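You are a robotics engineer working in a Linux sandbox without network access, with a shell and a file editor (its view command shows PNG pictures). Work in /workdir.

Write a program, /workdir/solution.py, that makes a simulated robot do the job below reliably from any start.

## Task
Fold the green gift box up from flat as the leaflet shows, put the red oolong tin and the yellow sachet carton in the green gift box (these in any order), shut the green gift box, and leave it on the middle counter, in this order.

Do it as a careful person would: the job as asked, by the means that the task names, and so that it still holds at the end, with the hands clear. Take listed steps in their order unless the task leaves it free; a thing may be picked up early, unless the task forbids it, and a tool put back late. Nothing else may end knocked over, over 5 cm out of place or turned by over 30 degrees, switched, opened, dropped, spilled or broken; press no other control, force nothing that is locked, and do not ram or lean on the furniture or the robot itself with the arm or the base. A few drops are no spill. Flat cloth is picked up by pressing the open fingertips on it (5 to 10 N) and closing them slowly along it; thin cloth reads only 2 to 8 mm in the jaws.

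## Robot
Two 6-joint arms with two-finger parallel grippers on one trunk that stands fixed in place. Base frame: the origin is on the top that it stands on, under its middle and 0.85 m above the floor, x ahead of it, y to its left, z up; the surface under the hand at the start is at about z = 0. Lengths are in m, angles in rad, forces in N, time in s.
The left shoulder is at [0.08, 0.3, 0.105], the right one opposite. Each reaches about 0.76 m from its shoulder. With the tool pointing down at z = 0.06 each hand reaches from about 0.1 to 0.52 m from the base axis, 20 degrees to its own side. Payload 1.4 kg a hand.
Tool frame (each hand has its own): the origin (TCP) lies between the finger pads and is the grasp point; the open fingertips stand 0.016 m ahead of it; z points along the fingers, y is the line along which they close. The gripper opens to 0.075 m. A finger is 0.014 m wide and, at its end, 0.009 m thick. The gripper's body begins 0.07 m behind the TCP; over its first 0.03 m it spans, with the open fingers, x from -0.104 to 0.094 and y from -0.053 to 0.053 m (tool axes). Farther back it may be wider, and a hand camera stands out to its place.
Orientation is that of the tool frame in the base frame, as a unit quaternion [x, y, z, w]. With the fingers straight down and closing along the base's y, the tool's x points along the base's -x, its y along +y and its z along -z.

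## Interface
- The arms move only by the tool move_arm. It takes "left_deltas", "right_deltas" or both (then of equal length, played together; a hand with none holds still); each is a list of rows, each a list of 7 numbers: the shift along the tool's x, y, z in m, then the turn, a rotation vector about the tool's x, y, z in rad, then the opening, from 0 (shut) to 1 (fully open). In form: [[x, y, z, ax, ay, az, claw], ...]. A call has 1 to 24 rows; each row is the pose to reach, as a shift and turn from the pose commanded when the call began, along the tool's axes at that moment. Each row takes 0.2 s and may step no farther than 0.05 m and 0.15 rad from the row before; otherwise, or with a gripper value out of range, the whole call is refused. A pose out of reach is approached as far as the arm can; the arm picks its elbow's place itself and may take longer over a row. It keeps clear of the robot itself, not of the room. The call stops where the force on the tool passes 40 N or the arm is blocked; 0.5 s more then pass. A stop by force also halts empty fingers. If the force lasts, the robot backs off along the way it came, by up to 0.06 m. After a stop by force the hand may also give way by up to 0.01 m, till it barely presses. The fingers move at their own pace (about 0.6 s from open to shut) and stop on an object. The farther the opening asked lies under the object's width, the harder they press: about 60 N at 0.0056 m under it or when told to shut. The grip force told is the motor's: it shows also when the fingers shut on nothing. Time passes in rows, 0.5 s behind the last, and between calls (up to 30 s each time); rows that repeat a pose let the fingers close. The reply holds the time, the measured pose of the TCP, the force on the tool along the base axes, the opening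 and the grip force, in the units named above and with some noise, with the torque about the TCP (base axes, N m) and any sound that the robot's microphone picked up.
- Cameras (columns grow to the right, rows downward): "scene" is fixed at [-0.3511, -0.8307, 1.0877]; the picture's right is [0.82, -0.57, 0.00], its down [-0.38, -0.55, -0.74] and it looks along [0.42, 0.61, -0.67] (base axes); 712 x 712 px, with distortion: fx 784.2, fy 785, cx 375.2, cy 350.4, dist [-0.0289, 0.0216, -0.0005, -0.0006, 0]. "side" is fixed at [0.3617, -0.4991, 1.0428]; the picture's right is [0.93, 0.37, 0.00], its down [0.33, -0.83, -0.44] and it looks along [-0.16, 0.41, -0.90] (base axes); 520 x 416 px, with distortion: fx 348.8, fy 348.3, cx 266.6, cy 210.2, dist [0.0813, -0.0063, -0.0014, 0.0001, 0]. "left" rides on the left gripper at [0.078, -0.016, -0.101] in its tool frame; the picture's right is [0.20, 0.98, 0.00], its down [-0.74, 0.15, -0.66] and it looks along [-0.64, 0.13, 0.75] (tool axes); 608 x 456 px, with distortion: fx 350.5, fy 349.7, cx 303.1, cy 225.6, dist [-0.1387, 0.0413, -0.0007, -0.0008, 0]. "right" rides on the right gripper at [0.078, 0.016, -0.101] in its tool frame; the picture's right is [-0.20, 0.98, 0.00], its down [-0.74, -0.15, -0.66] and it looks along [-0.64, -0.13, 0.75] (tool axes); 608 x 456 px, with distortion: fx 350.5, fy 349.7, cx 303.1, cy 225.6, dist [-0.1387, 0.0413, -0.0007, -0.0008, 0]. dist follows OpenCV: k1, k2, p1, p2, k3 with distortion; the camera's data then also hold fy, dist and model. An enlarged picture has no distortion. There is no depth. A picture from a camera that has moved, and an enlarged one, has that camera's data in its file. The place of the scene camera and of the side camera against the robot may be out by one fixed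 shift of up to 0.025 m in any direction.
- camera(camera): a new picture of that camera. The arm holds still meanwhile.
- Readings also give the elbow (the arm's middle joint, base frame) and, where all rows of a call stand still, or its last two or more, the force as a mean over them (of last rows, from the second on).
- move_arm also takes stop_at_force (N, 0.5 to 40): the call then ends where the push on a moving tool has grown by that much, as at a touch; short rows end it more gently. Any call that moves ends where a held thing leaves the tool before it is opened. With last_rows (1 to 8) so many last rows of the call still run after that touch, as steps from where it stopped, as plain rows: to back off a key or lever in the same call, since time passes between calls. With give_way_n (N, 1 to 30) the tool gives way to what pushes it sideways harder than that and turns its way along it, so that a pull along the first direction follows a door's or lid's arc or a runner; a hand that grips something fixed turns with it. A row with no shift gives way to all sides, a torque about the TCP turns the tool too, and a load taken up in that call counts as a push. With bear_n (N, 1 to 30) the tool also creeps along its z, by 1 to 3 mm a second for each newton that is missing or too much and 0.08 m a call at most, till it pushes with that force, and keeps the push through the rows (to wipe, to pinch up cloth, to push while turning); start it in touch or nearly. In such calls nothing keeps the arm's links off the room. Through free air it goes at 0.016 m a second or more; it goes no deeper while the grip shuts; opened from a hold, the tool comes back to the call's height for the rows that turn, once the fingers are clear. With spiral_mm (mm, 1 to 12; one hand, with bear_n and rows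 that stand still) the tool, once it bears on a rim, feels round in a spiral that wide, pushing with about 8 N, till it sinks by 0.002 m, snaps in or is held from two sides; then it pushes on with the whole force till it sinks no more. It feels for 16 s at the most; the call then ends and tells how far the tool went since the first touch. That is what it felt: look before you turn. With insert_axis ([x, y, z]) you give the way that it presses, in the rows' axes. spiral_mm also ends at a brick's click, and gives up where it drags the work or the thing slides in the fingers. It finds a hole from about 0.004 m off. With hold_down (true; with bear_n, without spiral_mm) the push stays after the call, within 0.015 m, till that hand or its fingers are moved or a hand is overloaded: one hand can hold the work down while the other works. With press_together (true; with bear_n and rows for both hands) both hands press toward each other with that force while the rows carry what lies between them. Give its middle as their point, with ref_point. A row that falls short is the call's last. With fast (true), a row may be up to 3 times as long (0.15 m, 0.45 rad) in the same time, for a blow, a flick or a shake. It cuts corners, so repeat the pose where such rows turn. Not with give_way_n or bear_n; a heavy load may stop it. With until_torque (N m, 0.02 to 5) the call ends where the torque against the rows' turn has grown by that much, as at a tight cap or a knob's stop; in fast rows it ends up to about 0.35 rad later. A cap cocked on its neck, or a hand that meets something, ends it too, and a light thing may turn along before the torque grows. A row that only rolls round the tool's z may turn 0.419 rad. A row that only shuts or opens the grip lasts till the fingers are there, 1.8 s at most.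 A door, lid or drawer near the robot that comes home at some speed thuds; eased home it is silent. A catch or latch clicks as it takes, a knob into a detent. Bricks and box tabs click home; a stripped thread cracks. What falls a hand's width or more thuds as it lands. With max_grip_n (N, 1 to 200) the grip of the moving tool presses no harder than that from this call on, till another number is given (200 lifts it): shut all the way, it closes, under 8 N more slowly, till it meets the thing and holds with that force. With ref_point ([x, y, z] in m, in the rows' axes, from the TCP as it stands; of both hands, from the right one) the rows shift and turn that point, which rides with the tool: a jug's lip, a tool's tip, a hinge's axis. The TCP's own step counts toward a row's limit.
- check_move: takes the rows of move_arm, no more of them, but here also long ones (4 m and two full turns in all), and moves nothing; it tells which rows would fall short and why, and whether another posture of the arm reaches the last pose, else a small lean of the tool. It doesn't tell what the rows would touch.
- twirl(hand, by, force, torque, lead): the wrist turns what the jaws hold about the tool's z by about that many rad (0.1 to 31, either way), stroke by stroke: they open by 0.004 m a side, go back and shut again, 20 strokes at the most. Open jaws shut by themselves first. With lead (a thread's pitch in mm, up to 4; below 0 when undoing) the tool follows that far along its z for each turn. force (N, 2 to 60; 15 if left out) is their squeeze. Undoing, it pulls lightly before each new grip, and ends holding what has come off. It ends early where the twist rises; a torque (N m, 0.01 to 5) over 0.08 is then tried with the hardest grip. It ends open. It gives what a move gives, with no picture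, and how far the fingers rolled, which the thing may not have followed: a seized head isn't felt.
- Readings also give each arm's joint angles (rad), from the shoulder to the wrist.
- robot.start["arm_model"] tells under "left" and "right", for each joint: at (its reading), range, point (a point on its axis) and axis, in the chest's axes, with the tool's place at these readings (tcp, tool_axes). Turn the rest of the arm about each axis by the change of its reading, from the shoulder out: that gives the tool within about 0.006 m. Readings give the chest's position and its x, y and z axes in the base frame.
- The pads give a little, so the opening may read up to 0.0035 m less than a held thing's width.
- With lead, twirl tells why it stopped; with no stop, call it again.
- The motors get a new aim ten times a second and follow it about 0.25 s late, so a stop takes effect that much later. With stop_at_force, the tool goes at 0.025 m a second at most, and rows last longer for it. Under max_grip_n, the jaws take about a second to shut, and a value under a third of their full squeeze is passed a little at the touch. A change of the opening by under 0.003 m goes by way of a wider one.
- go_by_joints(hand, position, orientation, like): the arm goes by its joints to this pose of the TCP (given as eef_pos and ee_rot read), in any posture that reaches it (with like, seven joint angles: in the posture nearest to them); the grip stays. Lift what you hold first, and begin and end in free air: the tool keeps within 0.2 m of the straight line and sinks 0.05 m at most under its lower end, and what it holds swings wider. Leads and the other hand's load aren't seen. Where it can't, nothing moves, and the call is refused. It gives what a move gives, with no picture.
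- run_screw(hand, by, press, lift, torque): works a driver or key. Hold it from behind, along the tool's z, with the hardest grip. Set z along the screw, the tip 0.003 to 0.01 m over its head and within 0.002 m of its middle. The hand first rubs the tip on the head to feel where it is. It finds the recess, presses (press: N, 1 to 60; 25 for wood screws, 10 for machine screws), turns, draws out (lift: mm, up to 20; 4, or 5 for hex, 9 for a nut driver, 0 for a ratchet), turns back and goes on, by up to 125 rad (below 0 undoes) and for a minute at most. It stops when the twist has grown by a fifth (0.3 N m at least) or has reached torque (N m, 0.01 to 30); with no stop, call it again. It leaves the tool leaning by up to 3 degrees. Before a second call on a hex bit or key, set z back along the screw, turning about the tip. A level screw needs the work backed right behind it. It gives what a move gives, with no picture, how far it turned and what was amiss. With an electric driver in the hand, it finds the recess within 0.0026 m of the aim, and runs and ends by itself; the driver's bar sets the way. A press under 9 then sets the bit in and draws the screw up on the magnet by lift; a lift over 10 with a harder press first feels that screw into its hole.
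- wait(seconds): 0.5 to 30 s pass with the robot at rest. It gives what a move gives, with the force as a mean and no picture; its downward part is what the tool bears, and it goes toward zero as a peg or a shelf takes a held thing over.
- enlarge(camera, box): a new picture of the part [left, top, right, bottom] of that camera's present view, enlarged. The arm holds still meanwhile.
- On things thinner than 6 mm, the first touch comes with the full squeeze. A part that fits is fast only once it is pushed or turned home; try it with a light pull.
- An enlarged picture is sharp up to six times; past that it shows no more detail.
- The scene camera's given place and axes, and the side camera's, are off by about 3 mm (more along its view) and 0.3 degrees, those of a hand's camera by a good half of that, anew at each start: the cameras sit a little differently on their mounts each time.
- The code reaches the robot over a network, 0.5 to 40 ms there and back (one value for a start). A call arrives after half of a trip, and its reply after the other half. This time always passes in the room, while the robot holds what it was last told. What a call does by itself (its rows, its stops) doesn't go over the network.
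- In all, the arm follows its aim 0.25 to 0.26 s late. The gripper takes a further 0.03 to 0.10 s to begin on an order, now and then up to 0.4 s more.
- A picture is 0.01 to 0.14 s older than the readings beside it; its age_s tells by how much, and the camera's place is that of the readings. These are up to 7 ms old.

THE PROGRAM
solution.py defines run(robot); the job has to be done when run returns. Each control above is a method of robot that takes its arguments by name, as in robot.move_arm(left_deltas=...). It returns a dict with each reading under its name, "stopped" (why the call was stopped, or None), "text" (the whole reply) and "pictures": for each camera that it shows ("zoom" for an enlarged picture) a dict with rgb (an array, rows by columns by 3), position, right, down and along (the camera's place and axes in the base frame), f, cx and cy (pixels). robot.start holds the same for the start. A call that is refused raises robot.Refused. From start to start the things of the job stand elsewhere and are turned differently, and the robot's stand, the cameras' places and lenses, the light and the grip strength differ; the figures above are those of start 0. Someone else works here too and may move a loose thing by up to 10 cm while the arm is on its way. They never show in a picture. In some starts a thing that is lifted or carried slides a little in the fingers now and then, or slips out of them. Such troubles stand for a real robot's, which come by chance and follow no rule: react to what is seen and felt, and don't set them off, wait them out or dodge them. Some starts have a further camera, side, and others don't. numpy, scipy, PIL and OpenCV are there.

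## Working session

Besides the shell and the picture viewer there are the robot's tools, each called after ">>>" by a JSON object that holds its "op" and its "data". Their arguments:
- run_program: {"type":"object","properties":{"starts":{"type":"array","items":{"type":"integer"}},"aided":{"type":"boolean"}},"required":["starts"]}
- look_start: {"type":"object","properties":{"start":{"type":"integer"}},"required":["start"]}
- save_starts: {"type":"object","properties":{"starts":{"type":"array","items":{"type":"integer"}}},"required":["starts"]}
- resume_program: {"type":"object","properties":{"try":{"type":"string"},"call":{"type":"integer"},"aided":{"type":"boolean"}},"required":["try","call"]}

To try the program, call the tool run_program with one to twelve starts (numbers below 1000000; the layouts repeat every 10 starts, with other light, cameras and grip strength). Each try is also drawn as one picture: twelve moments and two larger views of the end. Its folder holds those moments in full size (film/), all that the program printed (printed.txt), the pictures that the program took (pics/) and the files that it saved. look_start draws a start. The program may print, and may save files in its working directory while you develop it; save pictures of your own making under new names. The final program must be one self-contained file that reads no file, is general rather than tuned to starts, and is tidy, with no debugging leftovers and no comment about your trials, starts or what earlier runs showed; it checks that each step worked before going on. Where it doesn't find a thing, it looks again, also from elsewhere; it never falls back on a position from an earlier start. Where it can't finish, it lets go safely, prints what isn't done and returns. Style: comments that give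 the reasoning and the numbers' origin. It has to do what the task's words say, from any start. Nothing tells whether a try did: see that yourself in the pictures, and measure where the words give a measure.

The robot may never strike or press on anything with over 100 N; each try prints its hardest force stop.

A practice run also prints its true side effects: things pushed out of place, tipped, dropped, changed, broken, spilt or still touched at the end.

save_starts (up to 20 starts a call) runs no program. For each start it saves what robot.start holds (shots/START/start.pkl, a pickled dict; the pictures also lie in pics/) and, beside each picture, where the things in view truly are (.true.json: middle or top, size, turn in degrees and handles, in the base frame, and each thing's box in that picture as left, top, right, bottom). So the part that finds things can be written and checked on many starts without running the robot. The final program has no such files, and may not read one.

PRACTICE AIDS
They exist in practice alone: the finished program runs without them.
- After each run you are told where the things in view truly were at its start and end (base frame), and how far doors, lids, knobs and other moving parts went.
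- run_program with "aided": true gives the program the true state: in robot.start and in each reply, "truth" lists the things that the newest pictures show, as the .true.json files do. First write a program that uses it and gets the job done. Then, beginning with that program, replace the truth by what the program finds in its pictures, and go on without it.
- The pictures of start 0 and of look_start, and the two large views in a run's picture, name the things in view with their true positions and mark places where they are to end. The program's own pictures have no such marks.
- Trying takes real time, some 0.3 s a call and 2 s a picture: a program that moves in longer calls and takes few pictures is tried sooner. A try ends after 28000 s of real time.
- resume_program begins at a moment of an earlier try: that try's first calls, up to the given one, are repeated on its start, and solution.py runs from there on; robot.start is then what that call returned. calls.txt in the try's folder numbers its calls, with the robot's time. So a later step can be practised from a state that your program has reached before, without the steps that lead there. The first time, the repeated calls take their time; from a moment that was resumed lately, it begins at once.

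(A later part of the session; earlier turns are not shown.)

View /tmp/m.png

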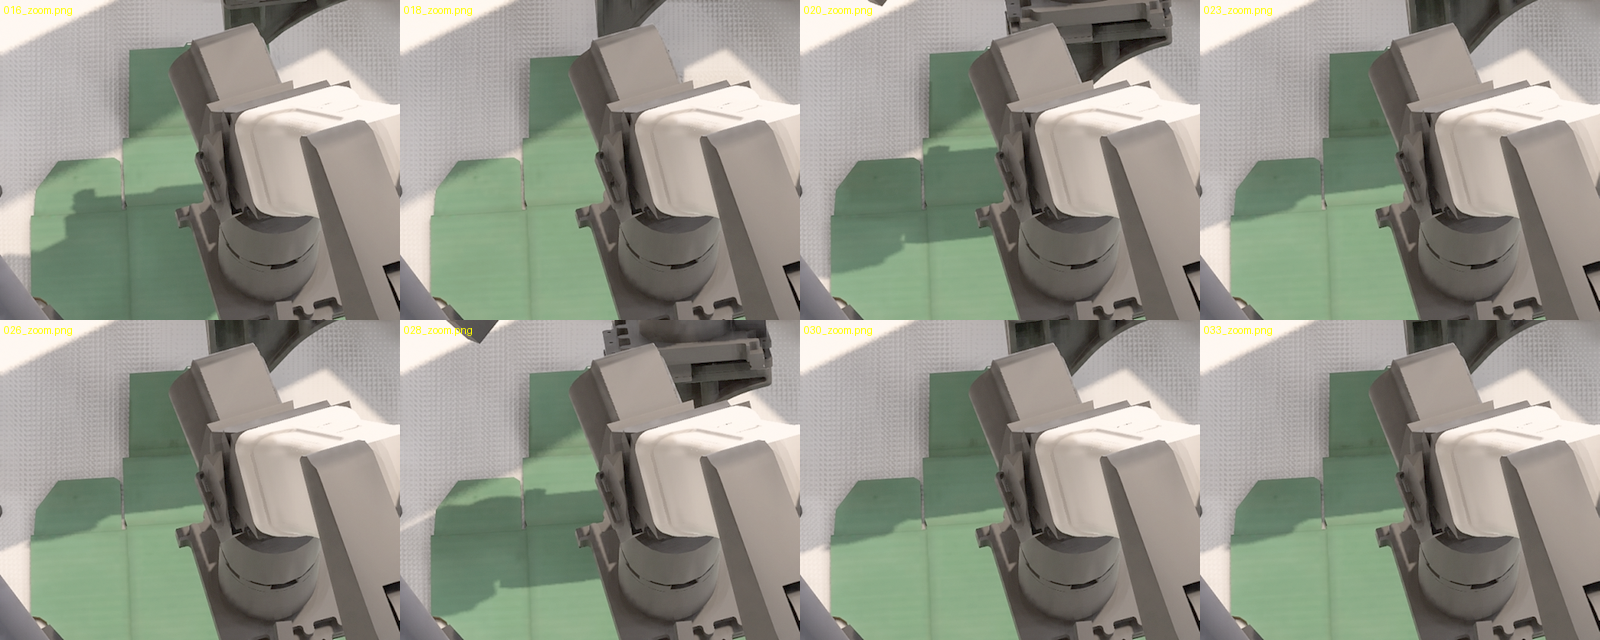

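```bash
cd /workdir; ls; ls dev runs
```

```text
dev
pics
runs
shots
solution.py
start0
dev:
b.sh
dry.py
e1.py
e2.py
e3.py
e4.py
fit0.py
kin.py
last.sh
lib0.py
mont.py
t.py
viz.py

runs:
002_start6
003_start1
004_start1
005_start1
006_start1
007_start1
008_start1
009_start1
010_start1
011_start1
012_start1
```

```bash
cd /workdir/dev; cat lib0.py; cat kin.py; cat b.sh; cat last.sh
```

```text
import json, pickle, time
import numpy as np
from scipy.spatial.transform import Rotation as Rot, Slerp
np.set_printoptions(precision=1, suppress=True, linewidth=200)
MM = 1e-3
SIDES = ('left', 'right')
def Rz(a): return Rot.from_rotvec([0, 0, np.radians(a)]).as_matrix()
def Ry(a): return Rot.from_rotvec([0, np.radians(a), 0]).as_matrix()
def Rx(a): return Rot.from_rotvec([np.radians(a), 0, 0]).as_matrix()
DOWN = np.diag([-1., 1., -1.])
def rv(R): return Rot.from_matrix(R).as_rotvec()
class Dev:
    def __init__(s, robot, cmd=None):
        s.s0 = robot.start; s.r = robot; s.log = []; s.n = 0; s.last = robot.start; s.truth = {}
        s.p = {h: np.array(robot.start[h + '_eef_pos']) for h in SIDES}
        s.R = {h: Rot.from_quat(robot.start[h + '_ee_rot']).as_matrix() for h in SIDES}
        s.claw = {h: min(1, robot.start[h + '_gripper_width'] / .075) for h in SIDES}
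        if cmd: s.p, s.R, s.claw = cmd
        s.note(robot.start, 'start')
    def note(s, r, what, **kw):
        if 'left_eef_pos' in r: s.last = r
        for t in r.get('truth', []) or []:
            s.truth[t['name'].replace('green gift box', 'B')] = t
        e = {k: v for k, v in r.items() if k != 'pictures'}
        e.update(what=what, n=s.n, kw=kw, cmd=({h: s.p[h].copy() for h in SIDES}, {h: s.R[h].copy() for h in SIDES}, dict(s.claw)), pics=list(r.get('pictures', {})))
        s.log.append(e)
    def save(s): pickle.dump(s.log, open('log.pkl', 'wb'))
    def call(s, name, **kw):
        s.n += 1
        r = getattr(s.r, name)(**kw)
        s.note(r, name, **kw)
        return r
    def pos(s, h): return np.array(s.last[h + '_eef_pos'])
    def rot(s, h): return Rot.from_quat(s.last[h + '_ee_rot']).as_matrix()
    def show(s, h, tag=''):
        print(s.n, tag, h[0], 't%.1f' % s.last['time_s'], 'cmd', s.p[h] / MM, 'err', (s.pos(h) - s.p[h]) / MM, 'rot', np.degrees(rv(s.rot(h) @ s.R[h].T)), 'F', np.array(s.last[h + '_wrist_force']), 'w%.1f' % (s.last[h + '_gripper_width'] / MM), s.last['stopped'] or '')
    def joints(s, h, p, R):
        s.p[h] = np.array(p, float); s.R[h] = R
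        return s.call('go_by_joints', hand=h, position=list(map(float, p)), orientation=Rot.from_matrix(R).as_quat().tolist())
    def go(s, step=.04, turn=.14, hold=0, **kw):
        ways = {h: kw.pop(h) for h in SIDES if h in kw}
        n = len(next(iter(ways.values())))
        rows = {h: [] for h in ways}
        cur = {h: (s.p[h], s.R[h], s.claw[h]) for h in ways}
        for i in range(n):
            nxt = {}
            for h in ways:
                w = list(ways[h][i]) + [None] * 2
                nxt[h] = tuple(c if x is None else x for c, x in zip(cur[h], w))
                nxt[h] = (np.array(nxt[h][0], float),) + nxt[h][1:]
            k = max(1, *[int(np.ceil(max(np.linalg.norm(nxt[h][0] - cur[h][0]) / step, np.linalg.norm(rv(cur[h][1].T @ nxt[h][1])) / turn) - 1e-9)) for h in ways])
            for j in range(1, k + 1):
                for h in ways:
                    f = j / k
                    rows[h].append((cur[h][0] + f * (nxt[h][0] - cur[h][0]), cur[h][1] @ Rot.from_rotvec(f * rv(cur[h][1].T @ nxt[h][1])).as_matrix(), cur[h][2] + f * (nxt[h][2] - cur[h][2])))
            cur = nxt
        for h in ways: rows[h] += [rows[h][-1]] * hold
        N = len(next(iter(rows.values())))
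        for a in range(0, N, 24):
            args = {}
            for h in ways:
                part = rows[h][a:a + 24]
                args[h + '_deltas'] = [[*map(float, s.R[h].T @ (p - s.p[h])), *map(float, rv(s.R[h].T @ R)), float(np.clip(c, 0, 1))] for p, R, c in part]
                s.p[h], s.R[h], s.claw[h] = part[-1]
            r = s.call('move_arm', **args, **kw)
            if r['stopped']:
                print('STOP', s.n, r['stopped'][:110])
                for h in SIDES: s.p[h], s.R[h] = s.pos(h), s.rot(h)
                break
        return r
    def zoom(s, p, size=.2, cam='scene'):
        c = s.cams[cam]; d = np.array(p) - c['position']; z = d @ c['along']
        x = c['cx'] + c['f'] * (d @ c['right']) / z; y = c['cy'] + c['f'] * (d @ c['down']) / z; k = c['f'] * size / z / 2
        H, W = c['rgb'].shape[:2]
        return s.call('enlarge', camera=cam, box=[int(max(0, x - k)), int(max(0, y - k * H / W)), int(min(W, x + k)), int(min(H, y + k * H / W))])
    @property
    def cams(s): return s.s0['pictures']
    def angles(s):
        return ' '.join('%s=%.1f' % (''.join(w[0] for w in n.split()[1:]), t['now']) for n, t in sorted(s.truth.items()) if abs(t.get('now', 0)) > .25)
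Z = np.array([0., 0., 1.])
def unit(v): return np.asarray(v, float) / np.linalg.norm(v)
def tool(z, x):
    z = unit(z); x = unit(x - z * (np.dot(x, z))); return np.c_[x, np.cross(z, x), z]
def lean(d, t):
    return unit(d) * np.sin(np.radians(t)) - Z * np.cos(np.radians(t))
def touch(d, h, tag='', deep=.003, step=.003):
    "down till the reading lags"
    e0 = d.pos(h)[2] - d.p[h][2]
    for i in range(20):
        z0 = d.pos(h)[2]
        d.go(**{h: [(d.p[h] - Z * step,)]})
        if d.pos(h)[2] - d.p[h][2] - e0 > deep: break
    d.show(h, tag)
def zoomh(d, h, loc, k=60):
    c = d.cams[h]; p0 = np.array(d.s0[h + '_eef_pos']); R0 = Rot.from_quat(d.s0[h + '_ee_rot']).as_matrix()
    v = p0 + R0 @ loc - c['position']; z = v @ c['along']
    x = c['cx'] + c['f'] * (v @ c['right']) / z; y = c['cy'] + c['f'] * (v @ c['down']) / z
    return d.call('enlarge', camera=h, box=[int(x - k), int(y - k * .75), int(x + k), int(y + k * .75)])
def resume(robot, name, n):
    import glob
    log = pickle.load(open(glob.glob('/workdir/runs/%s*/log.pkl' % name)[0], 'rb'))
    e = [e for e in log if e['n'] == n][-1]
    d = Dev.__new__(Dev); d.r = robot; d.n = n; d.log = [x for x in log if x['n'] <= n]; d.truth = {}
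    d.p, d.R, d.claw = pickle.loads(pickle.dumps(e['cmd']))
    for x in d.log:
        if 'left_eef_pos' in x: d.last = x
        for t in x.get('truth', []) or []: d.truth[t['name'].replace('green gift box', 'B')] = t
    d.s0 = pickle.load(open('/workdir/shots/%s/start.pkl' % glob.glob('/workdir/runs/%s*' % name)[0].split('start')[-1].split('_')[0], 'rb'))
    return d
FOOT = {'left': np.array([.06, .3, .105]), 'right': np.array([.06, -.3, .105])}
L1, L2, BEND, L4, L5, OFF = .264, .2523, .2403, .074, .1664, .0439
LO = np.array([-2.58, -1.5359, .0349, -1.5359, -1.5359, -2.0595]); HI = np.array([2.58, 2.0595, 3.0543, 1.5359, 1.5359, 2.0595])
def rz(a): c, s = np.cos(a), np.sin(a); return np.array([[c, -s, 0], [s, c, 0], [0, 0, 1]])
def ry(a): c, s = np.cos(a), np.sin(a); return np.array([[c, 0, s], [0, 1, 0], [-s, 0, c]])
def rx(a): c, s = np.cos(a), np.sin(a); return np.array([[1, 0, 0], [0, c, -s], [0, s, c]])
def canon(h, j):
    m = -1 if h == 'left' else 1
    return np.array([m * j[0], j[1], j[3], j[4], m * (j[5] - np.pi / 2), m * j[6]])
def fk(h, q, full=False):
    A = rz(q[0]); S = FOOT[h] + A @ [.02, 0, 0]
    E = S + A @ ry(q[1]) @ [0, 0, L1]
    W = E + A @ ry(q[1] + q[2] - BEND) @ [0, 0, L2]
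    B = A @ ry(q[1] + q[2] + q[3]); P5 = W + B @ [0, 0, L4]
    R = B @ rx(q[4]) @ rz(q[5]); p = P5 + R @ [OFF, 0, L5]
    return (p, R, S, E, W, P5, B) if full else (p, R)
def ik(h, p, R):
    P5 = p - R @ [OFF, 0, L5] - FOOT[h]
    q1 = np.arctan2(P5[1], P5[0]); T = rz(-q1) @ R
    q5 = -np.arcsin(T[1, 2]); pitch = np.arctan2(T[0, 2], T[2, 2]) % (2 * np.pi)
    q6 = np.arctan2(T[1, 0], T[1, 1])
    r = np.hypot(P5[0], P5[1]) - .02 - L4 * np.sin(pitch); z = P5[2] - L4 * np.cos(pitch)
    c = (r * r + z * z - L1 * L1 - L2 * L2) / (2 * L1 * L2)
    e = np.arccos(np.clip(c, -1, 1)); q2 = np.arctan2(r, z) - np.arctan2(L2 * np.sin(e), L1 + L2 * np.cos(e))
    q = np.array([q1, q2, e + BEND, pitch - q2 - e - BEND, q5, q6])
    return q, min(np.min(q - LO), np.min(HI - q), (.97 - c) * 4)
#!/bin/bash
cd /workdir/dev; cat lib0.py kin.py $1 > /tmp/keep.py; sed "s/d = resume(robot, .*/d = Dev(robot)/" /tmp/keep.py > ../solution.py;  python3 dry.py ${2:-1} 2>&1 | grep -E '!!!|Err' | head; cp /tmp/keep.py ../solution.py
#!/bin/bash
# usage: last.sh [mont args]  -> montage of the last run's pictures
rm -f /tmp/m.png; cd /workdir; d=$(ls -d runs/* | tail -1); date +%H:%M; python3 dev/mont.py gamma=0.6 "$@" $(ls $d/pics/*.png | grep -v /000_)
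```

```bash
cd /workdir/dev; cat e3.py; echo -------; cat e4.py; echo ------; cat fit0.py; cat dry.py; cat mont.py; cat viz.py; cat ../shots/1/pics/000_scene.true.json | head -120
```

```text
def run(robot):
    d = resume(robot, '008', 3)
    try:
        r = d.go(right=[(d.p['right'],)], hold=5, bear_n=10, hold_down=True); d.show('right'); print(r['text'][-300:])
        b = d.truth['B']; a = b['yaw'] + 90; B = Rz(a); o = np.array(b['centre']); o[2] = 0
        W = lambda u, v, z=0: o + B @ np.array([u, v, z]) * MM
        U, V = B[:, 0], B[:, 1]
        R = tool(-Z, -U); tip = np.array([0, -np.sign(R[:, 1] @ V) * .008, .016])
        P = lambda *x: (W(*x) - R @ tip, R, 0)
        d.joints('left', *P(25, 215, 60)[:2])
        d.go(left=[P(25, 213, 20), P(25, 213, 7)], hold=2); touch(d, 'left', 'table', .0015, .002)
        z = ((d.pos('left') + d.rot('left') @ tip)[2]) / MM; print('tip z', z)
        d.call('camera', camera='left')
        d.go(left=[P(25, 194, z - 1)], step=.005); d.show('left', 'pre'); d.show('right'); zoomh(d, 'left', tip, 70)
        for th in (1, 3, 6, 10, 20, 30, 45, 60):
            c, s = np.cos(np.radians(th)), np.sin(np.radians(th))
            d.go(left=[P(25, 83 + 126 * c - 15, z + 126 * s)], step=.005); d.show('left', th); zoomh(d, 'left', tip, 140); print(d.angles(), d.truth['B']['centre'])
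        d.show('right')
    finally:
        d.save()
-------
def run(robot):
    d = Dev(robot)
    try:
        b = d.truth['B']; a = b['yaw'] + 90; B = Rz(a); o = np.array(b['centre']); o[2] = 0
        W = lambda u, v, z=0: o + B @ np.array([u, v, z]) * MM
        U, V = B[:, 0], B[:, 1]
        Rh = tool(lean([.4, 1, 0], 28), -np.array([.4, 1, 0])); H = lambda *x: (W(*x) - Rh @ [0, 0, .016], Rh, 0)
        d.joints('right', *H(20, -55, 100)[:2]); d.go(right=[H(20, -55, 10)], hold=2)
        d.go(right=[(d.p['right'],)], hold=5, bear_n=10, hold_down=True); d.show('right')
        R = tool(-Z, -U); tip = np.array([0, -np.sign(R[:, 1] @ V) * .008, .016])
        def P(u, v, z, t=0):
            R = tool(lean(-V, t), -U); return (W(u, v, z) - R @ tip, R, 0)
        d.joints('left', *P(25, 215, 60)[:2])
        d.go(left=[P(25, 213, 20), P(25, 213, 7)], hold=2); touch(d, 'left', 'table', .0015, .002)
        def rep(tag):
            d.zoom(W(0, 100, 40), .25, 'side'); print(d.n, tag, d.angles(), d.truth['B']['centre'], [l for l in d.last['text'].split('\n') if 'sound' in l or 'click' in l])
        d.go(left=[P(25, 194, -1)], step=.005)
        d.go(left=[P(25, 194, 5), P(25, 191, 25), P(25, 180, 50), P(25, 160, 72), P(25, 135, 85), P(25, 110, 90)], step=.008); rep('lift')
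        d.go(left=[P(25, 215, 90), P(15, 200, 15, 20)]); rep('free')
        d.go(left=[P(15, 140, 15, 20), P(15, 100, 35, 25), P(15, 85, 45, 25)], step=.015); rep('push90')
        d.go(left=[P(15, 130, 45, 25)]); rep('free')
        d.call('wait', seconds=20); rep('20s')
        d.go(left=[P(15, 66, 45, 25)], step=.015); rep('push110')
        d.go(left=[P(15, 130, 45, 25)]); rep('free')
        d.call('wait', seconds=20); rep('20s')
    finally:
        d.save()
------
from viz import *
from scipy.optimize import least_squares
half=[(-112.5,0+11),(-112.5,80.5),(-109.7,81),(-108,103),(-93.5,127.3),(-58.5,127.3),(-54.5,123),(-54.5,83),(-52,83),(-52,145.8),(-48.5,145.8),(-45,209.5),(-10,209.5),(-8,212.5),
(8,212.5),(10,209.5),(45,209.5),(48.5,145.8),(52,145.8),(52,83),(54.5,83),(54.5,123),(58.5,127.3),(93.5,127.3),(108,103),(109.7,81),(112.5,80.5),(112.5,72.5),(114,72.5),(118,87),(127,100),(140,112),(155.5,122.5),(185.5,122.5),(204,72.5),(212,72.5),(212,67),(246,67),(256,64),(263,57),(266,47)]
OUT=np.array(half+[(u,-v) for u,v in half[::-1]],float)
def samples(step=4):
    P=[];N=[]
    for a,b in zip(OUT,np.roll(OUT,-1,0)):
        L=np.linalg.norm(b-a)
        if L<8 or (a[0]==b[0]==-112.5 and abs(a[1])<20 and abs(b[1])<20): continue
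        t=(b-a)/L
        for s in np.arange(2,L-1.9,step):
            p=a+t*s
            if 51<abs(p[0])<55 and abs(p[1])<131: continue
            P.append([*p,3]);N.append([-t[1],t[0],0])
    return np.array(P)*1e-3,np.array(N)
def moved(c,x,piv):
    R=Rot.from_rotvec(x[3:]).as_matrix(); c=dict(c)
    for k in ('right','down','along'): c[k]=R@c[k]
    c['position']=piv+R@(c['position']-piv)+x[:3]; return c
def fit(c,o,yaw,piv):
    B=Rot.from_rotvec([0,0,yaw]).as_matrix(); P,N=samples(); P=P@B.T+o; N=N@B.T
    f=c['rgb'].astype(np.float32)+4; g=np.log(f[...,1])-.5*np.log(f[...,0]*f[...,2]); g=np.clip(g/.25,0,1); ch=f[...,1]-.5*(f[...,0]+f[...,2])
    x=np.zeros(6); H,W=g.shape
    for k in (40,25,12,6,4,4):
        cc=moved(c,x,piv); uv=proj(cc,P); T=np.cross(N,[0,0,1]); t=proj(cc,P+T*1e-3)-uv; n=np.c_[-t[:,1],t[:,0]]; n/=np.linalg.norm(n,axis=1)[:,None]
        n*=np.sign(np.sum(n*(proj(cc,P+N*1e-3)-uv),1))[:,None]
        d=P-cc['position']; ok=(d@cc['along']>.55*np.linalg.norm(d,axis=1))&(uv>6).all(1)&(uv<[W-6,H-6]).all(1)
        s=np.arange(-k-3,k+3.1,.5); Q=(uv[:,None]+s[None,:,None]*n[:,None]).astype(np.float32)
        G=cv2.remap(g,Q[...,0],Q[...,1],1,borderMode=cv2.BORDER_REPLICATE); C=cv2.remap(ch,Q[...,0],Q[...,1],1,borderMode=cv2.BORDER_REPLICATE)
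        sc=G[:,:-10]-G[:,10:]; i=np.argmax((C[:,3:-7]-C[:,7:-3])*(sc>.5)-abs(s[5:-5])*.02,1); ok&=sc[np.arange(len(i)),i]>.5
        tg=uv+s[5:-5][i][:,None]*n
        res=lambda x:np.r_[np.sum((proj(moved(c,x,piv),P[ok])-tg[ok])*n[ok],1),x[:3]/.01,x[3:]/.1]
        r=least_squares(res,x,loss='cauchy',f_scale=max(.7,k/6),x_scale=[.001]*3+[.005]*3); x=r.x
    return moved(c,x,piv),x,np.median(abs(r.fun)),ok.sum(),uv
if __name__=='__main__':
    np.set_printoptions(precision=2,suppress=True)
    D='../runs/010_start1/'; L=pickle.load(open(D+'log.pkl','rb')); ims=[]
    fs=sorted(f for f in glob.glob(D+'pics/*_left.png') if '/000' not in f); j=0
    for i,e in enumerate(L):
        if e['what']!='camera': continue
        c=load(fs[j]); j+=1; r=L[i-1]; p=np.array(r['left_eef_pos']); R=Rot.from_quat(r['left_ee_rot']).as_matrix()
        b=[t for x in L[:i+1] for t in x['truth'] if t['name']=='green gift box'][-1]
        tip=p+R@[0,-np.sign(R[2,1])*.038,.016]
        cc,x,m,n,uv=fit(c,np.array([*b['centre'][:2],0]),np.radians(b['yaw']+90),tip)
        print(tip*1e3,'shift',x[:3]*1e3,'rot',np.degrees(x[3:]),m,n,'true z',(tip[2]+x[2])*1e3)
        im=c['rgb'].copy()
        for q in uv:
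            if abs(q).max()<2000: cv2.circle(im,tuple(map(int,q)),1,(255,0,0),-1)
        for y in (-1,1):
            for xx in (-.006,.006): cv2.circle(im,tuple(map(int,proj(c,p+R@[xx,y*.0375,.016]))),2,(255,255,0),-1)
        ims.append(im)
    Image.fromarray(np.vstack([np.hstack(ims[:2]),np.hstack(ims[2:])])).save('/tmp/m.png')
"kinematic dry run of ../solution.py: reports rows out of reach"
import sys,pickle,json,glob,runpy,os,numpy as np
from scipy.spatial.transform import Rotation as Rot
exec(open('/workdir/dev/kin.py').read())
class Robot:
    class Refused(Exception): pass
    def __init__(s,st):
        s.start=pickle.load(open(f'/workdir/shots/{st}/start.pkl','rb'))
        th={}
        for f in glob.glob(f'/workdir/shots/{st}/pics/*.true.json'):
            for t in json.load(open(f))['things']: th[t['name']]=t
        s.start['truth']=list(th.values()); s.n=0
        s.P={h:(np.array(s.start[h+'_eef_pos']),Rot.from_quat(s.start[h+'_ee_rot']).as_matrix(),1) for h in FOOT}
    def rep(s):
        r={k:v for k,v in s.start.items()}; r['pictures']={}
        for h,(p,R,c) in s.P.items():
            low=min((p+R@[0,y*.0375*c,.016])[2] for y in(-1,1))
            r[h+'_eef_pos']=list(p+[0,0,max(0,-low)]); r[h+'_ee_rot']=list(Rot.from_matrix(R).as_quat()); r[h+'_gripper_width']=c*.075
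        return r
    def chk(s,h,p,R):
        q,m=ik(h,p,R)
        if m<0.02: print('!!! call',s.n,h,np.round(p*1e3),np.round(q*57.3),round(m,2))
    def go_by_joints(s,hand,position,orientation,**k):
        s.n+=1; s.P[hand]=(np.array(position),Rot.from_quat(orientation).as_matrix(),s.P[hand][2]); s.chk(hand,*s.P[hand][:2]); return s.rep()
    def move_arm(s,**k):
        s.n+=1
        for h in FOOT:
            p,R,_=s.P[h]
            for r in k.get(h+'_deltas',[]):
                s.P[h]=(p+R@r[:3],R@Rot.from_rotvec(r[3:6]).as_matrix(),r[6]); s.chk(h,*s.P[h][:2])
        return s.rep()
    def __getattr__(s,n):
        def f(**k): s.n+=1; return s.rep()
        return f
os.chdir('/tmp'); runpy.run_path('/workdir/solution.py')['run'](Robot(int(sys.argv[1])))
import sys,glob,os
from PIL import Image, ImageDraw
def mont(fs,out='/tmp/m.png',cols=3,w=600,gamma=1.0):
    ims=[Image.open(f).convert('RGB') for f in fs]
    ims=[i.resize((w,int(w*i.size[1]/i.size[0])),Image.LANCZOS) for i in ims]
    h=max(i.size[1] for i in ims)
    W=Image.new('RGB',(w*min(cols,len(ims)),h*((len(ims)+cols-1)//cols)))
    for j,(i,f) in enumerate(zip(ims,fs)):
        if gamma!=1: i=i.point(lambda v:255*(v/255)**gamma)
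        ImageDraw.Draw(i).text((4,4),os.path.basename(f),fill=(255,255,0))
        W.paste(i,((j%cols)*w,(j//cols)*h))
    W.save(out)
if __name__=='__main__':
    a=sys.argv[1:]; kw={}
    while '=' in a[0]:
        k,v=a.pop(0).split('='); kw[k]=v if k=='out' else float(v) if k=='gamma' else int(v)
    mont(a,**kw)
import json,cv2,numpy as np,pickle,glob
from PIL import Image
from scipy.spatial.transform import Rotation as Rot
def load(f):
    c=json.load(open(f.replace('.png','.json'))); c={k:np.array(v) if isinstance(v,list) else v for k,v in c.items()}
    c['rgb']=np.array(Image.open(f).convert('RGB')); return c
def proj(c,P):
    d=P-c['position']; z=d@c['along']; x=d@c['right']/z; y=d@c['down']/z
    if 'dist' in c:
        k1,k2,p1,p2,k3=c['dist']; r=x*x+y*y; g=1+k1*r+k2*r*r+k3*r**3
        x,y=x*g+2*p1*x*y+p2*(r+2*x*x),y*g+p1*(r+2*y*y)+2*p2*x*y
    return np.stack([c['cx']+c['f']*x,c['cy']+c.get('fy',c['f'])*y],-1)
def rect(c,o,a,b,ra,rb,s,grid=10,gamma=.6):
    A=np.arange(ra[0],ra[1],1/s); B=np.arange(rb[0],rb[1],1/s)
    P=o+(A[None,:,None]*a+B[:,None,None]*b)*1e-3
    uv=proj(c,P).astype(np.float32)
    im=cv2.remap(c['rgb'],uv[...,0],uv[...,1],cv2.INTER_LINEAR)
    im=(255*(im/255.)**gamma).astype(np.uint8)
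    if grid:
        ov=im.copy()
        for x in range(int(np.ceil(ra[0]/grid))*grid,ra[1],grid):
            cv2.line(ov,(int((x-ra[0])*s),0),(int((x-ra[0])*s),len(B)),(255,0,0) if x%(5*grid)==0 else (0,0,255),1)
        for y in range(int(np.ceil(rb[0]/grid))*grid,rb[1],grid):
            cv2.line(ov,(0,int((y-rb[0])*s)),(len(A),int((y-rb[0])*s)),(255,0,0) if y%(5*grid)==0 else (0,0,255),1)
        im=cv2.addWeighted(ov,.3,im,.7,0)
        for x in range(int(np.ceil(ra[0]/grid/5))*grid*5,ra[1],grid*5): cv2.putText(im,str(x),(int((x-ra[0])*s),12),0,.45,(255,255,0))
        for y in range(int(np.ceil(rb[0]/grid/5))*grid*5,rb[1],grid*5): cv2.putText(im,str(y),(0,int((y-rb[0])*s)),0,.45,(255,255,0))
    return im
{"time_s": 0.0, "things": [{"name": "green gift box", "centre": [0.147, 0.045, 0.002], "size": [0.166, 0.103, 0.003], "yaw": -122.0, "tilt": 0, "foot_top_z": [0.0, 0.003], "box": [277, 331, 333, 398]}, {"name": "red oolong tin", "centre": [0.187, 0.395, 0.009], "size": [0.088, 0.052, 0.017], "yaw": -172.0, "tilt": 0, "foot_top_z": [0.0, 0.017], "box": [219, 250, 253, 281]}, {"name": "green gift box inside", "top": [0.15, 0.043, 0.003], "size": [0.122, 0.076], "yaw": -122.0}, {"name": "yellow sachet carton", "centre": [0.318, -0.242, 0.009], "size": [0.094, 0.055, 0.017], "yaw": 147.0, "tilt": 0, "foot_top_z": [0.0, 0.017], "box": [441, 389, 491, 422]}, {"name": "middle counter", "top": [0.23, 0.02, 0.0], "size": [1.04, 0.64], "yaw": -90.0}, {"name": "green gift box tuck flap", "centre": [0.349, -0.082, 0.002], "handles": [[0.366, -0.093, 0.002]], "moves": "turns", "axis": [-0.53, -0.85, 0.0], "pivot": [0.327, -0.068, 0.002], "now": -0.0, "shut_open": [90.0, 0.0], "box": [401, 327, 424, 379]}, {"name": "green gift box right lid wing", "centre": [0.234, -0.121, 0.002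], "handles": [[0.231, -0.145, 0.002]], "moves": "turns", "axis": [-0.85, 0.53, 0.0], "pivot": [0.245, -0.102, 0.002], "now": 0.0, "shut_open": [90.0, 0.0], "box": [364, 380, 408, 404]}, {"name": "green gift box left inner wall", "centre": [0.243, 0.198, 0.002], "handles": [[0.255, 0.217, 0.002]], "moves": "turns", "axis": [0.85, -0.53, 0.0], "pivot": [0.227, 0.173, 0.002], "now": -0.0, "shut_open": [90.0, 0.0], "box": [278, 291, 322, 313]}, {"name": "green gift box lid", "centre": [0.285, -0.042, 0.002], "moves": "turns", "axis": [-0.53, -0.85, 0.0], "pivot": [0.242, -0.015, 0.002], "now": -0.0, "shut_open": [90.0, 0.0], "box": [355, 327, 413, 385]}, {"name": "green gift box left wall top", "centre": [0.226, 0.17, 0.002], "moves": "turns", "axis": [0.85, -0.53, 0.0], "pivot": [0.224, 0.167, 0.002], "now": -0.0, "shut_open": [90.0, 0.0], "box": [278, 309, 322, 315]}, {"name": "green gift box left front ear", "centre": [0.133, 0.175, 0.002], "handles": [[0.146, 0.187, 0.002]], "moves": "turns", "axis": [0.85, -0.53, 0.0], "pivot": [0.12, 0.157, 0.002], "now": -0.0, "shut_open": [90.0, 0.0], "box": [250, 321, 276, 339]}, {"name": "green gift box left outer wall", "centre": [0.208, 0.141, 0.002], "moves": "turns", "axis": [0.85, -0.53, 0.0], "pivot": [0.191, 0.115, 0.002], "now": -0.0, "shut_open": [90.0, 0.0], "box": [276, 310, 326, 336]}, {"name": "green gift box right back ear", "centre": [0.161, -0.085, 0.002], "handles": [[0.148, -0.097, 0.002]], "moves": "turns", "axis": [-0.85, 0.53, 0.0], "pivot": [0.175, -0.067, 0.002], "now": 0.0, "shut_open": [90.0, 0.0], "box": [334, 388, 362, 411]}, {"name": "green gift box left lid wing", "centre": [0.335, 0.038, 0.002], "handles": [[0.355, 0.051, 0.002]], "moves": "turns", "axis": [0.85, -0.53, 0.0], "pivot": [0.321, 0.02, 0.002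], "now": 0.0, "shut_open": [90.0, 0.0], "box": [356, 311, 397, 332]}, {"name": "green gift box back wall", "centre": [0.217, 0.001, 0.002], "moves": "turns", "axis": [-0.53, -0.85, 0.0], "pivot": [0.191, 0.018, 0.002], "now": -0.0, "shut_open": [90.0, 0.0], "box": [326, 329, 363, 392]}, {"name": "green gift box left back ear", "centre": [0.27, 0.089, 0.002], "handles": [[0.276, 0.105, 0.002]], "moves": "turns", "axis": [0.85, -0.53, 0.0], "pivot": [0.26, 0.069, 0.002], "now": 0.0, "shut_open": [90.0, 0.0], "box": [326, 315, 353, 332]}]}
```

View /workdir/start0/pics/000_scene.png

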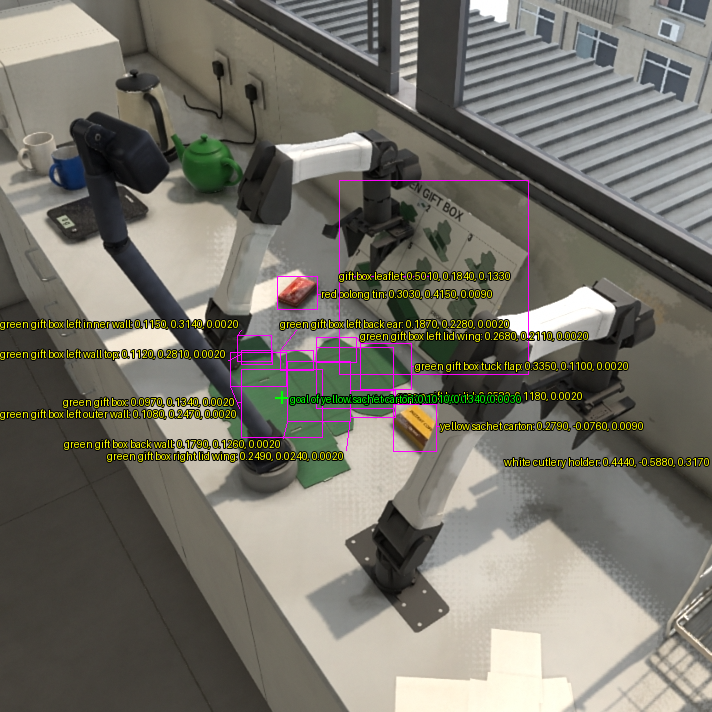

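```bash
cd /workdir; ls runs/002_start6/pics runs/011_start1/pics runs/012_start1/pics; cat runs/011_start1/printed.txt | cut -c1-260; cat runs/012_start1/printed.txt | cut -c1-260
```

```text
runs/002_start6/pics:
000_left.json
000_left.png
000_right.json
000_right.png
000_scene.json
000_scene.png
000_side.json
000_side.png
001_zoom.json
001_zoom.png
002_zoom.json
002_zoom.png
003_zoom.json
003_zoom.png
004_zoom.json
004_zoom.png
005_zoom.json
005_zoom.png
006_zoom.json
006_zoom.png
007_zoom.json
007_zoom.png
008_zoom.json
008_zoom.png
009_side.json
009_side.png

runs/011_start1/pics:
014_left.json
014_left.png
016_zoom.json
016_zoom.png
018_zoom.json
018_zoom.png
020_zoom.json
020_zoom.png
023_zoom.json
023_zoom.png
025_zoom.json
025_zoom.png
027_zoom.json
027_zoom.png
029_zoom.json
029_zoom.png
032_zoom.json
032_zoom.png
034_zoom.json
034_zoom.png

runs/012_start1/pics:
000_left.json
000_left.png
000_right.json
000_right.png
000_scene.json
000_scene.png
000_side.json
000_side.png
016_zoom.json
016_zoom.png
018_zoom.json
018_zoom.png
020_zoom.json
020_zoom.png
023_zoom.json
023_zoom.png
026_zoom.json
026_zoom.png
028_zoom.json
028_zoom.png
030_zoom.json
030_zoom.png
033_zoom.json
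033_zoom.png
4  r t5.3 cmd [131.1  19.6  24. ] err [-1.7 -1.3  0. ] rot [0.2 0.4 0. ] F [-1.2 -3.3 10.2] w0.1 
1
right_finger_force: 39.2
right_joint angles: [1.337, 0.429, 0.0, 1.707, 1.004, 1.564, 0.113]
right_elbow: [0.0885, -0.1735, 0.3436]
right joints allow a turn about the tool's z of: [1.92, -2.269]
chest position: [-0.0, 0.0001, 0.1049]
chest axes: [[1.0, 0.0, 0.0], [0.0, 1.0, 0.0], [0.0, 0.0, 1.0]]
11 table l t11.9 cmd [285.3 219.2  13. ] err [-0.4  0.6  3. ] rot [-0.3  0.2 -0. ] F [ 0.8 -0.1 10.1] w0.2 
tip z 0.050878907519903704
13 pre l t13.3 cmd [275.2 203.1  15.1] err [ 7.3 11.5  1.7] rot [ 3.1 -1.7 -1.9] F [5.4 3.8 2.8] w0.2 
13  r t13.3 cmd [131.1  19.6  24. ] err [-1.3 -1.4 -0.1] rot [0.2 0.4 0. ] F [-0.3  0.6 11.6] w0.1 
15 1 l t14.1 cmd [275.2 203.   18.2] err [ 7.2 11.2 -0.4] rot [ 3.2 -1.8 -1.6] F [ 0.5  4.9 -2.6] w0.2 
 [0.147, 0.045, 0.002]
17 3 l t14.9 cmd [275.2 202.9  22.6] err [ 7.5 10.8 -0.1] rot [ 3.2 -1.6 -1.5] F [ 3.4  4.  -3.6] w0.2 
liw=0.8 low=1.4 lwt=0.9 [0.147, 0.045, 0.002]
19 6 l t15.9 cmd [274.9 202.5  29.2] err [ 7.2 11.4 -0.7] rot [ 3.1 -1.8 -1.2] F [ 3.1  3.7 -3.2] w0.2 
liw=1.9 low=2.9 lwt=2.2 [0.147, 0.045, 0.002]
21 10 l t16.9 cmd [274.2 201.4  37.9] err [ 7.3 11.2 -1.3] rot [ 3.1 -1.8 -1.4] F [ 2.6  4.6 -3.3] w0.2 
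liw=4.1 low=4.4 lwt=4.5 [0.147, 0.044, 0.002]
23 20 l t18.5 cmd [271.2 196.6  59.1] err [ 6.9 10.2 -1. ] rot [ 2.7 -2.  -1.1] F [ 2.9  2.6 -1.7] w0.2 
liw=9.1 low=9.5 lwt=9.8 [0.146, 0.043, 0.002]
25 30 l t20.1 cmd [266.3 188.7  79.1] err [ 6.9  8.9 -0.4] rot [ 2.2 -1.6 -1.1] F [ 1.8  3.3 -2.2] w0.2 
liw=13.1 low=16.2 lwt=14.1 [0.146, 0.043, 0.002]
27 45 l t22.1 cmd [255.7 171.8 105.1] err [ 5.   6.7 -1.8] rot [ 1.7 -1.2 -1.1] F [ 2.4  3.  -1.7] w0.2 
liw=14.5 low=24.4 lwt=27.3 [0.146, 0.043, 0.002]
29 60 l t24.1 cmd [241.9 149.6 125.2] err [ 2.8  0.1 -0.7] rot [-0.2 -0.7 -0.6] F [-3.1  3.5 -2.7] w0.2 
liw=-1.6 low=4.6 lwt=6.3 [0.146, 0.043, 0.002]
30  r t24.1 cmd [131.1  19.6  24. ] err [-1.7 -2.3 -0.1] rot [-0.1  0.3  0. ] F [ 0.2 -1.6 11.5] w0.1 
STOP 2 stopped in row 5 (right hand): the force on the tool passed its limit at 40 N (the readings are from after the
3  r t4.9 cmd [127.3 -33.6  29.3] err [ 0.1 -0.5 -1.2] rot [-0.2  0.1  0. ] F [-0.8  0.  12.9] w0.0 
10 table l t11.5 cmd [285.3 219.2  13. ] err [-0.3  0.   2.9] rot [-0.2  0.3 -0.2] F [ 4.8 -1.1  9.7] w0.1 
13 lift liw=-1.5 lwt=18.9 [0.147, 0.045, 0.002] []
15 free liw=-2.9 low=-0.3 lwt=10.9 [0.147, 0.045, 0.002] []
17 push90 liw=-1.6 lwt=14.7 [0.147, 0.045, 0.002] []
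19 free liw=-1.6 lwt=14.7 [0.147, 0.045, 0.002] []
21 20s liw=-1.6 lwt=14.7 [0.147, 0.046, 0.002] []
23 push110 liw=-1.6 lwt=14.7 [0.147, 0.046, 0.002] []
25 free liw=-1.6 lwt=14.7 [0.147, 0.046, 0.002] []
27 20s liw=-1.5 lwt=14.7 [0.148, 0.046, 0.002] []
```

```bash
cd /workdir; python3 dev/mont.py cols=3 w=520 gamma=0.7 runs/002_start6/pics/00[1-8]_zoom.png runs/002_start6/pics/009_side.png
```

```text
(no output)
```

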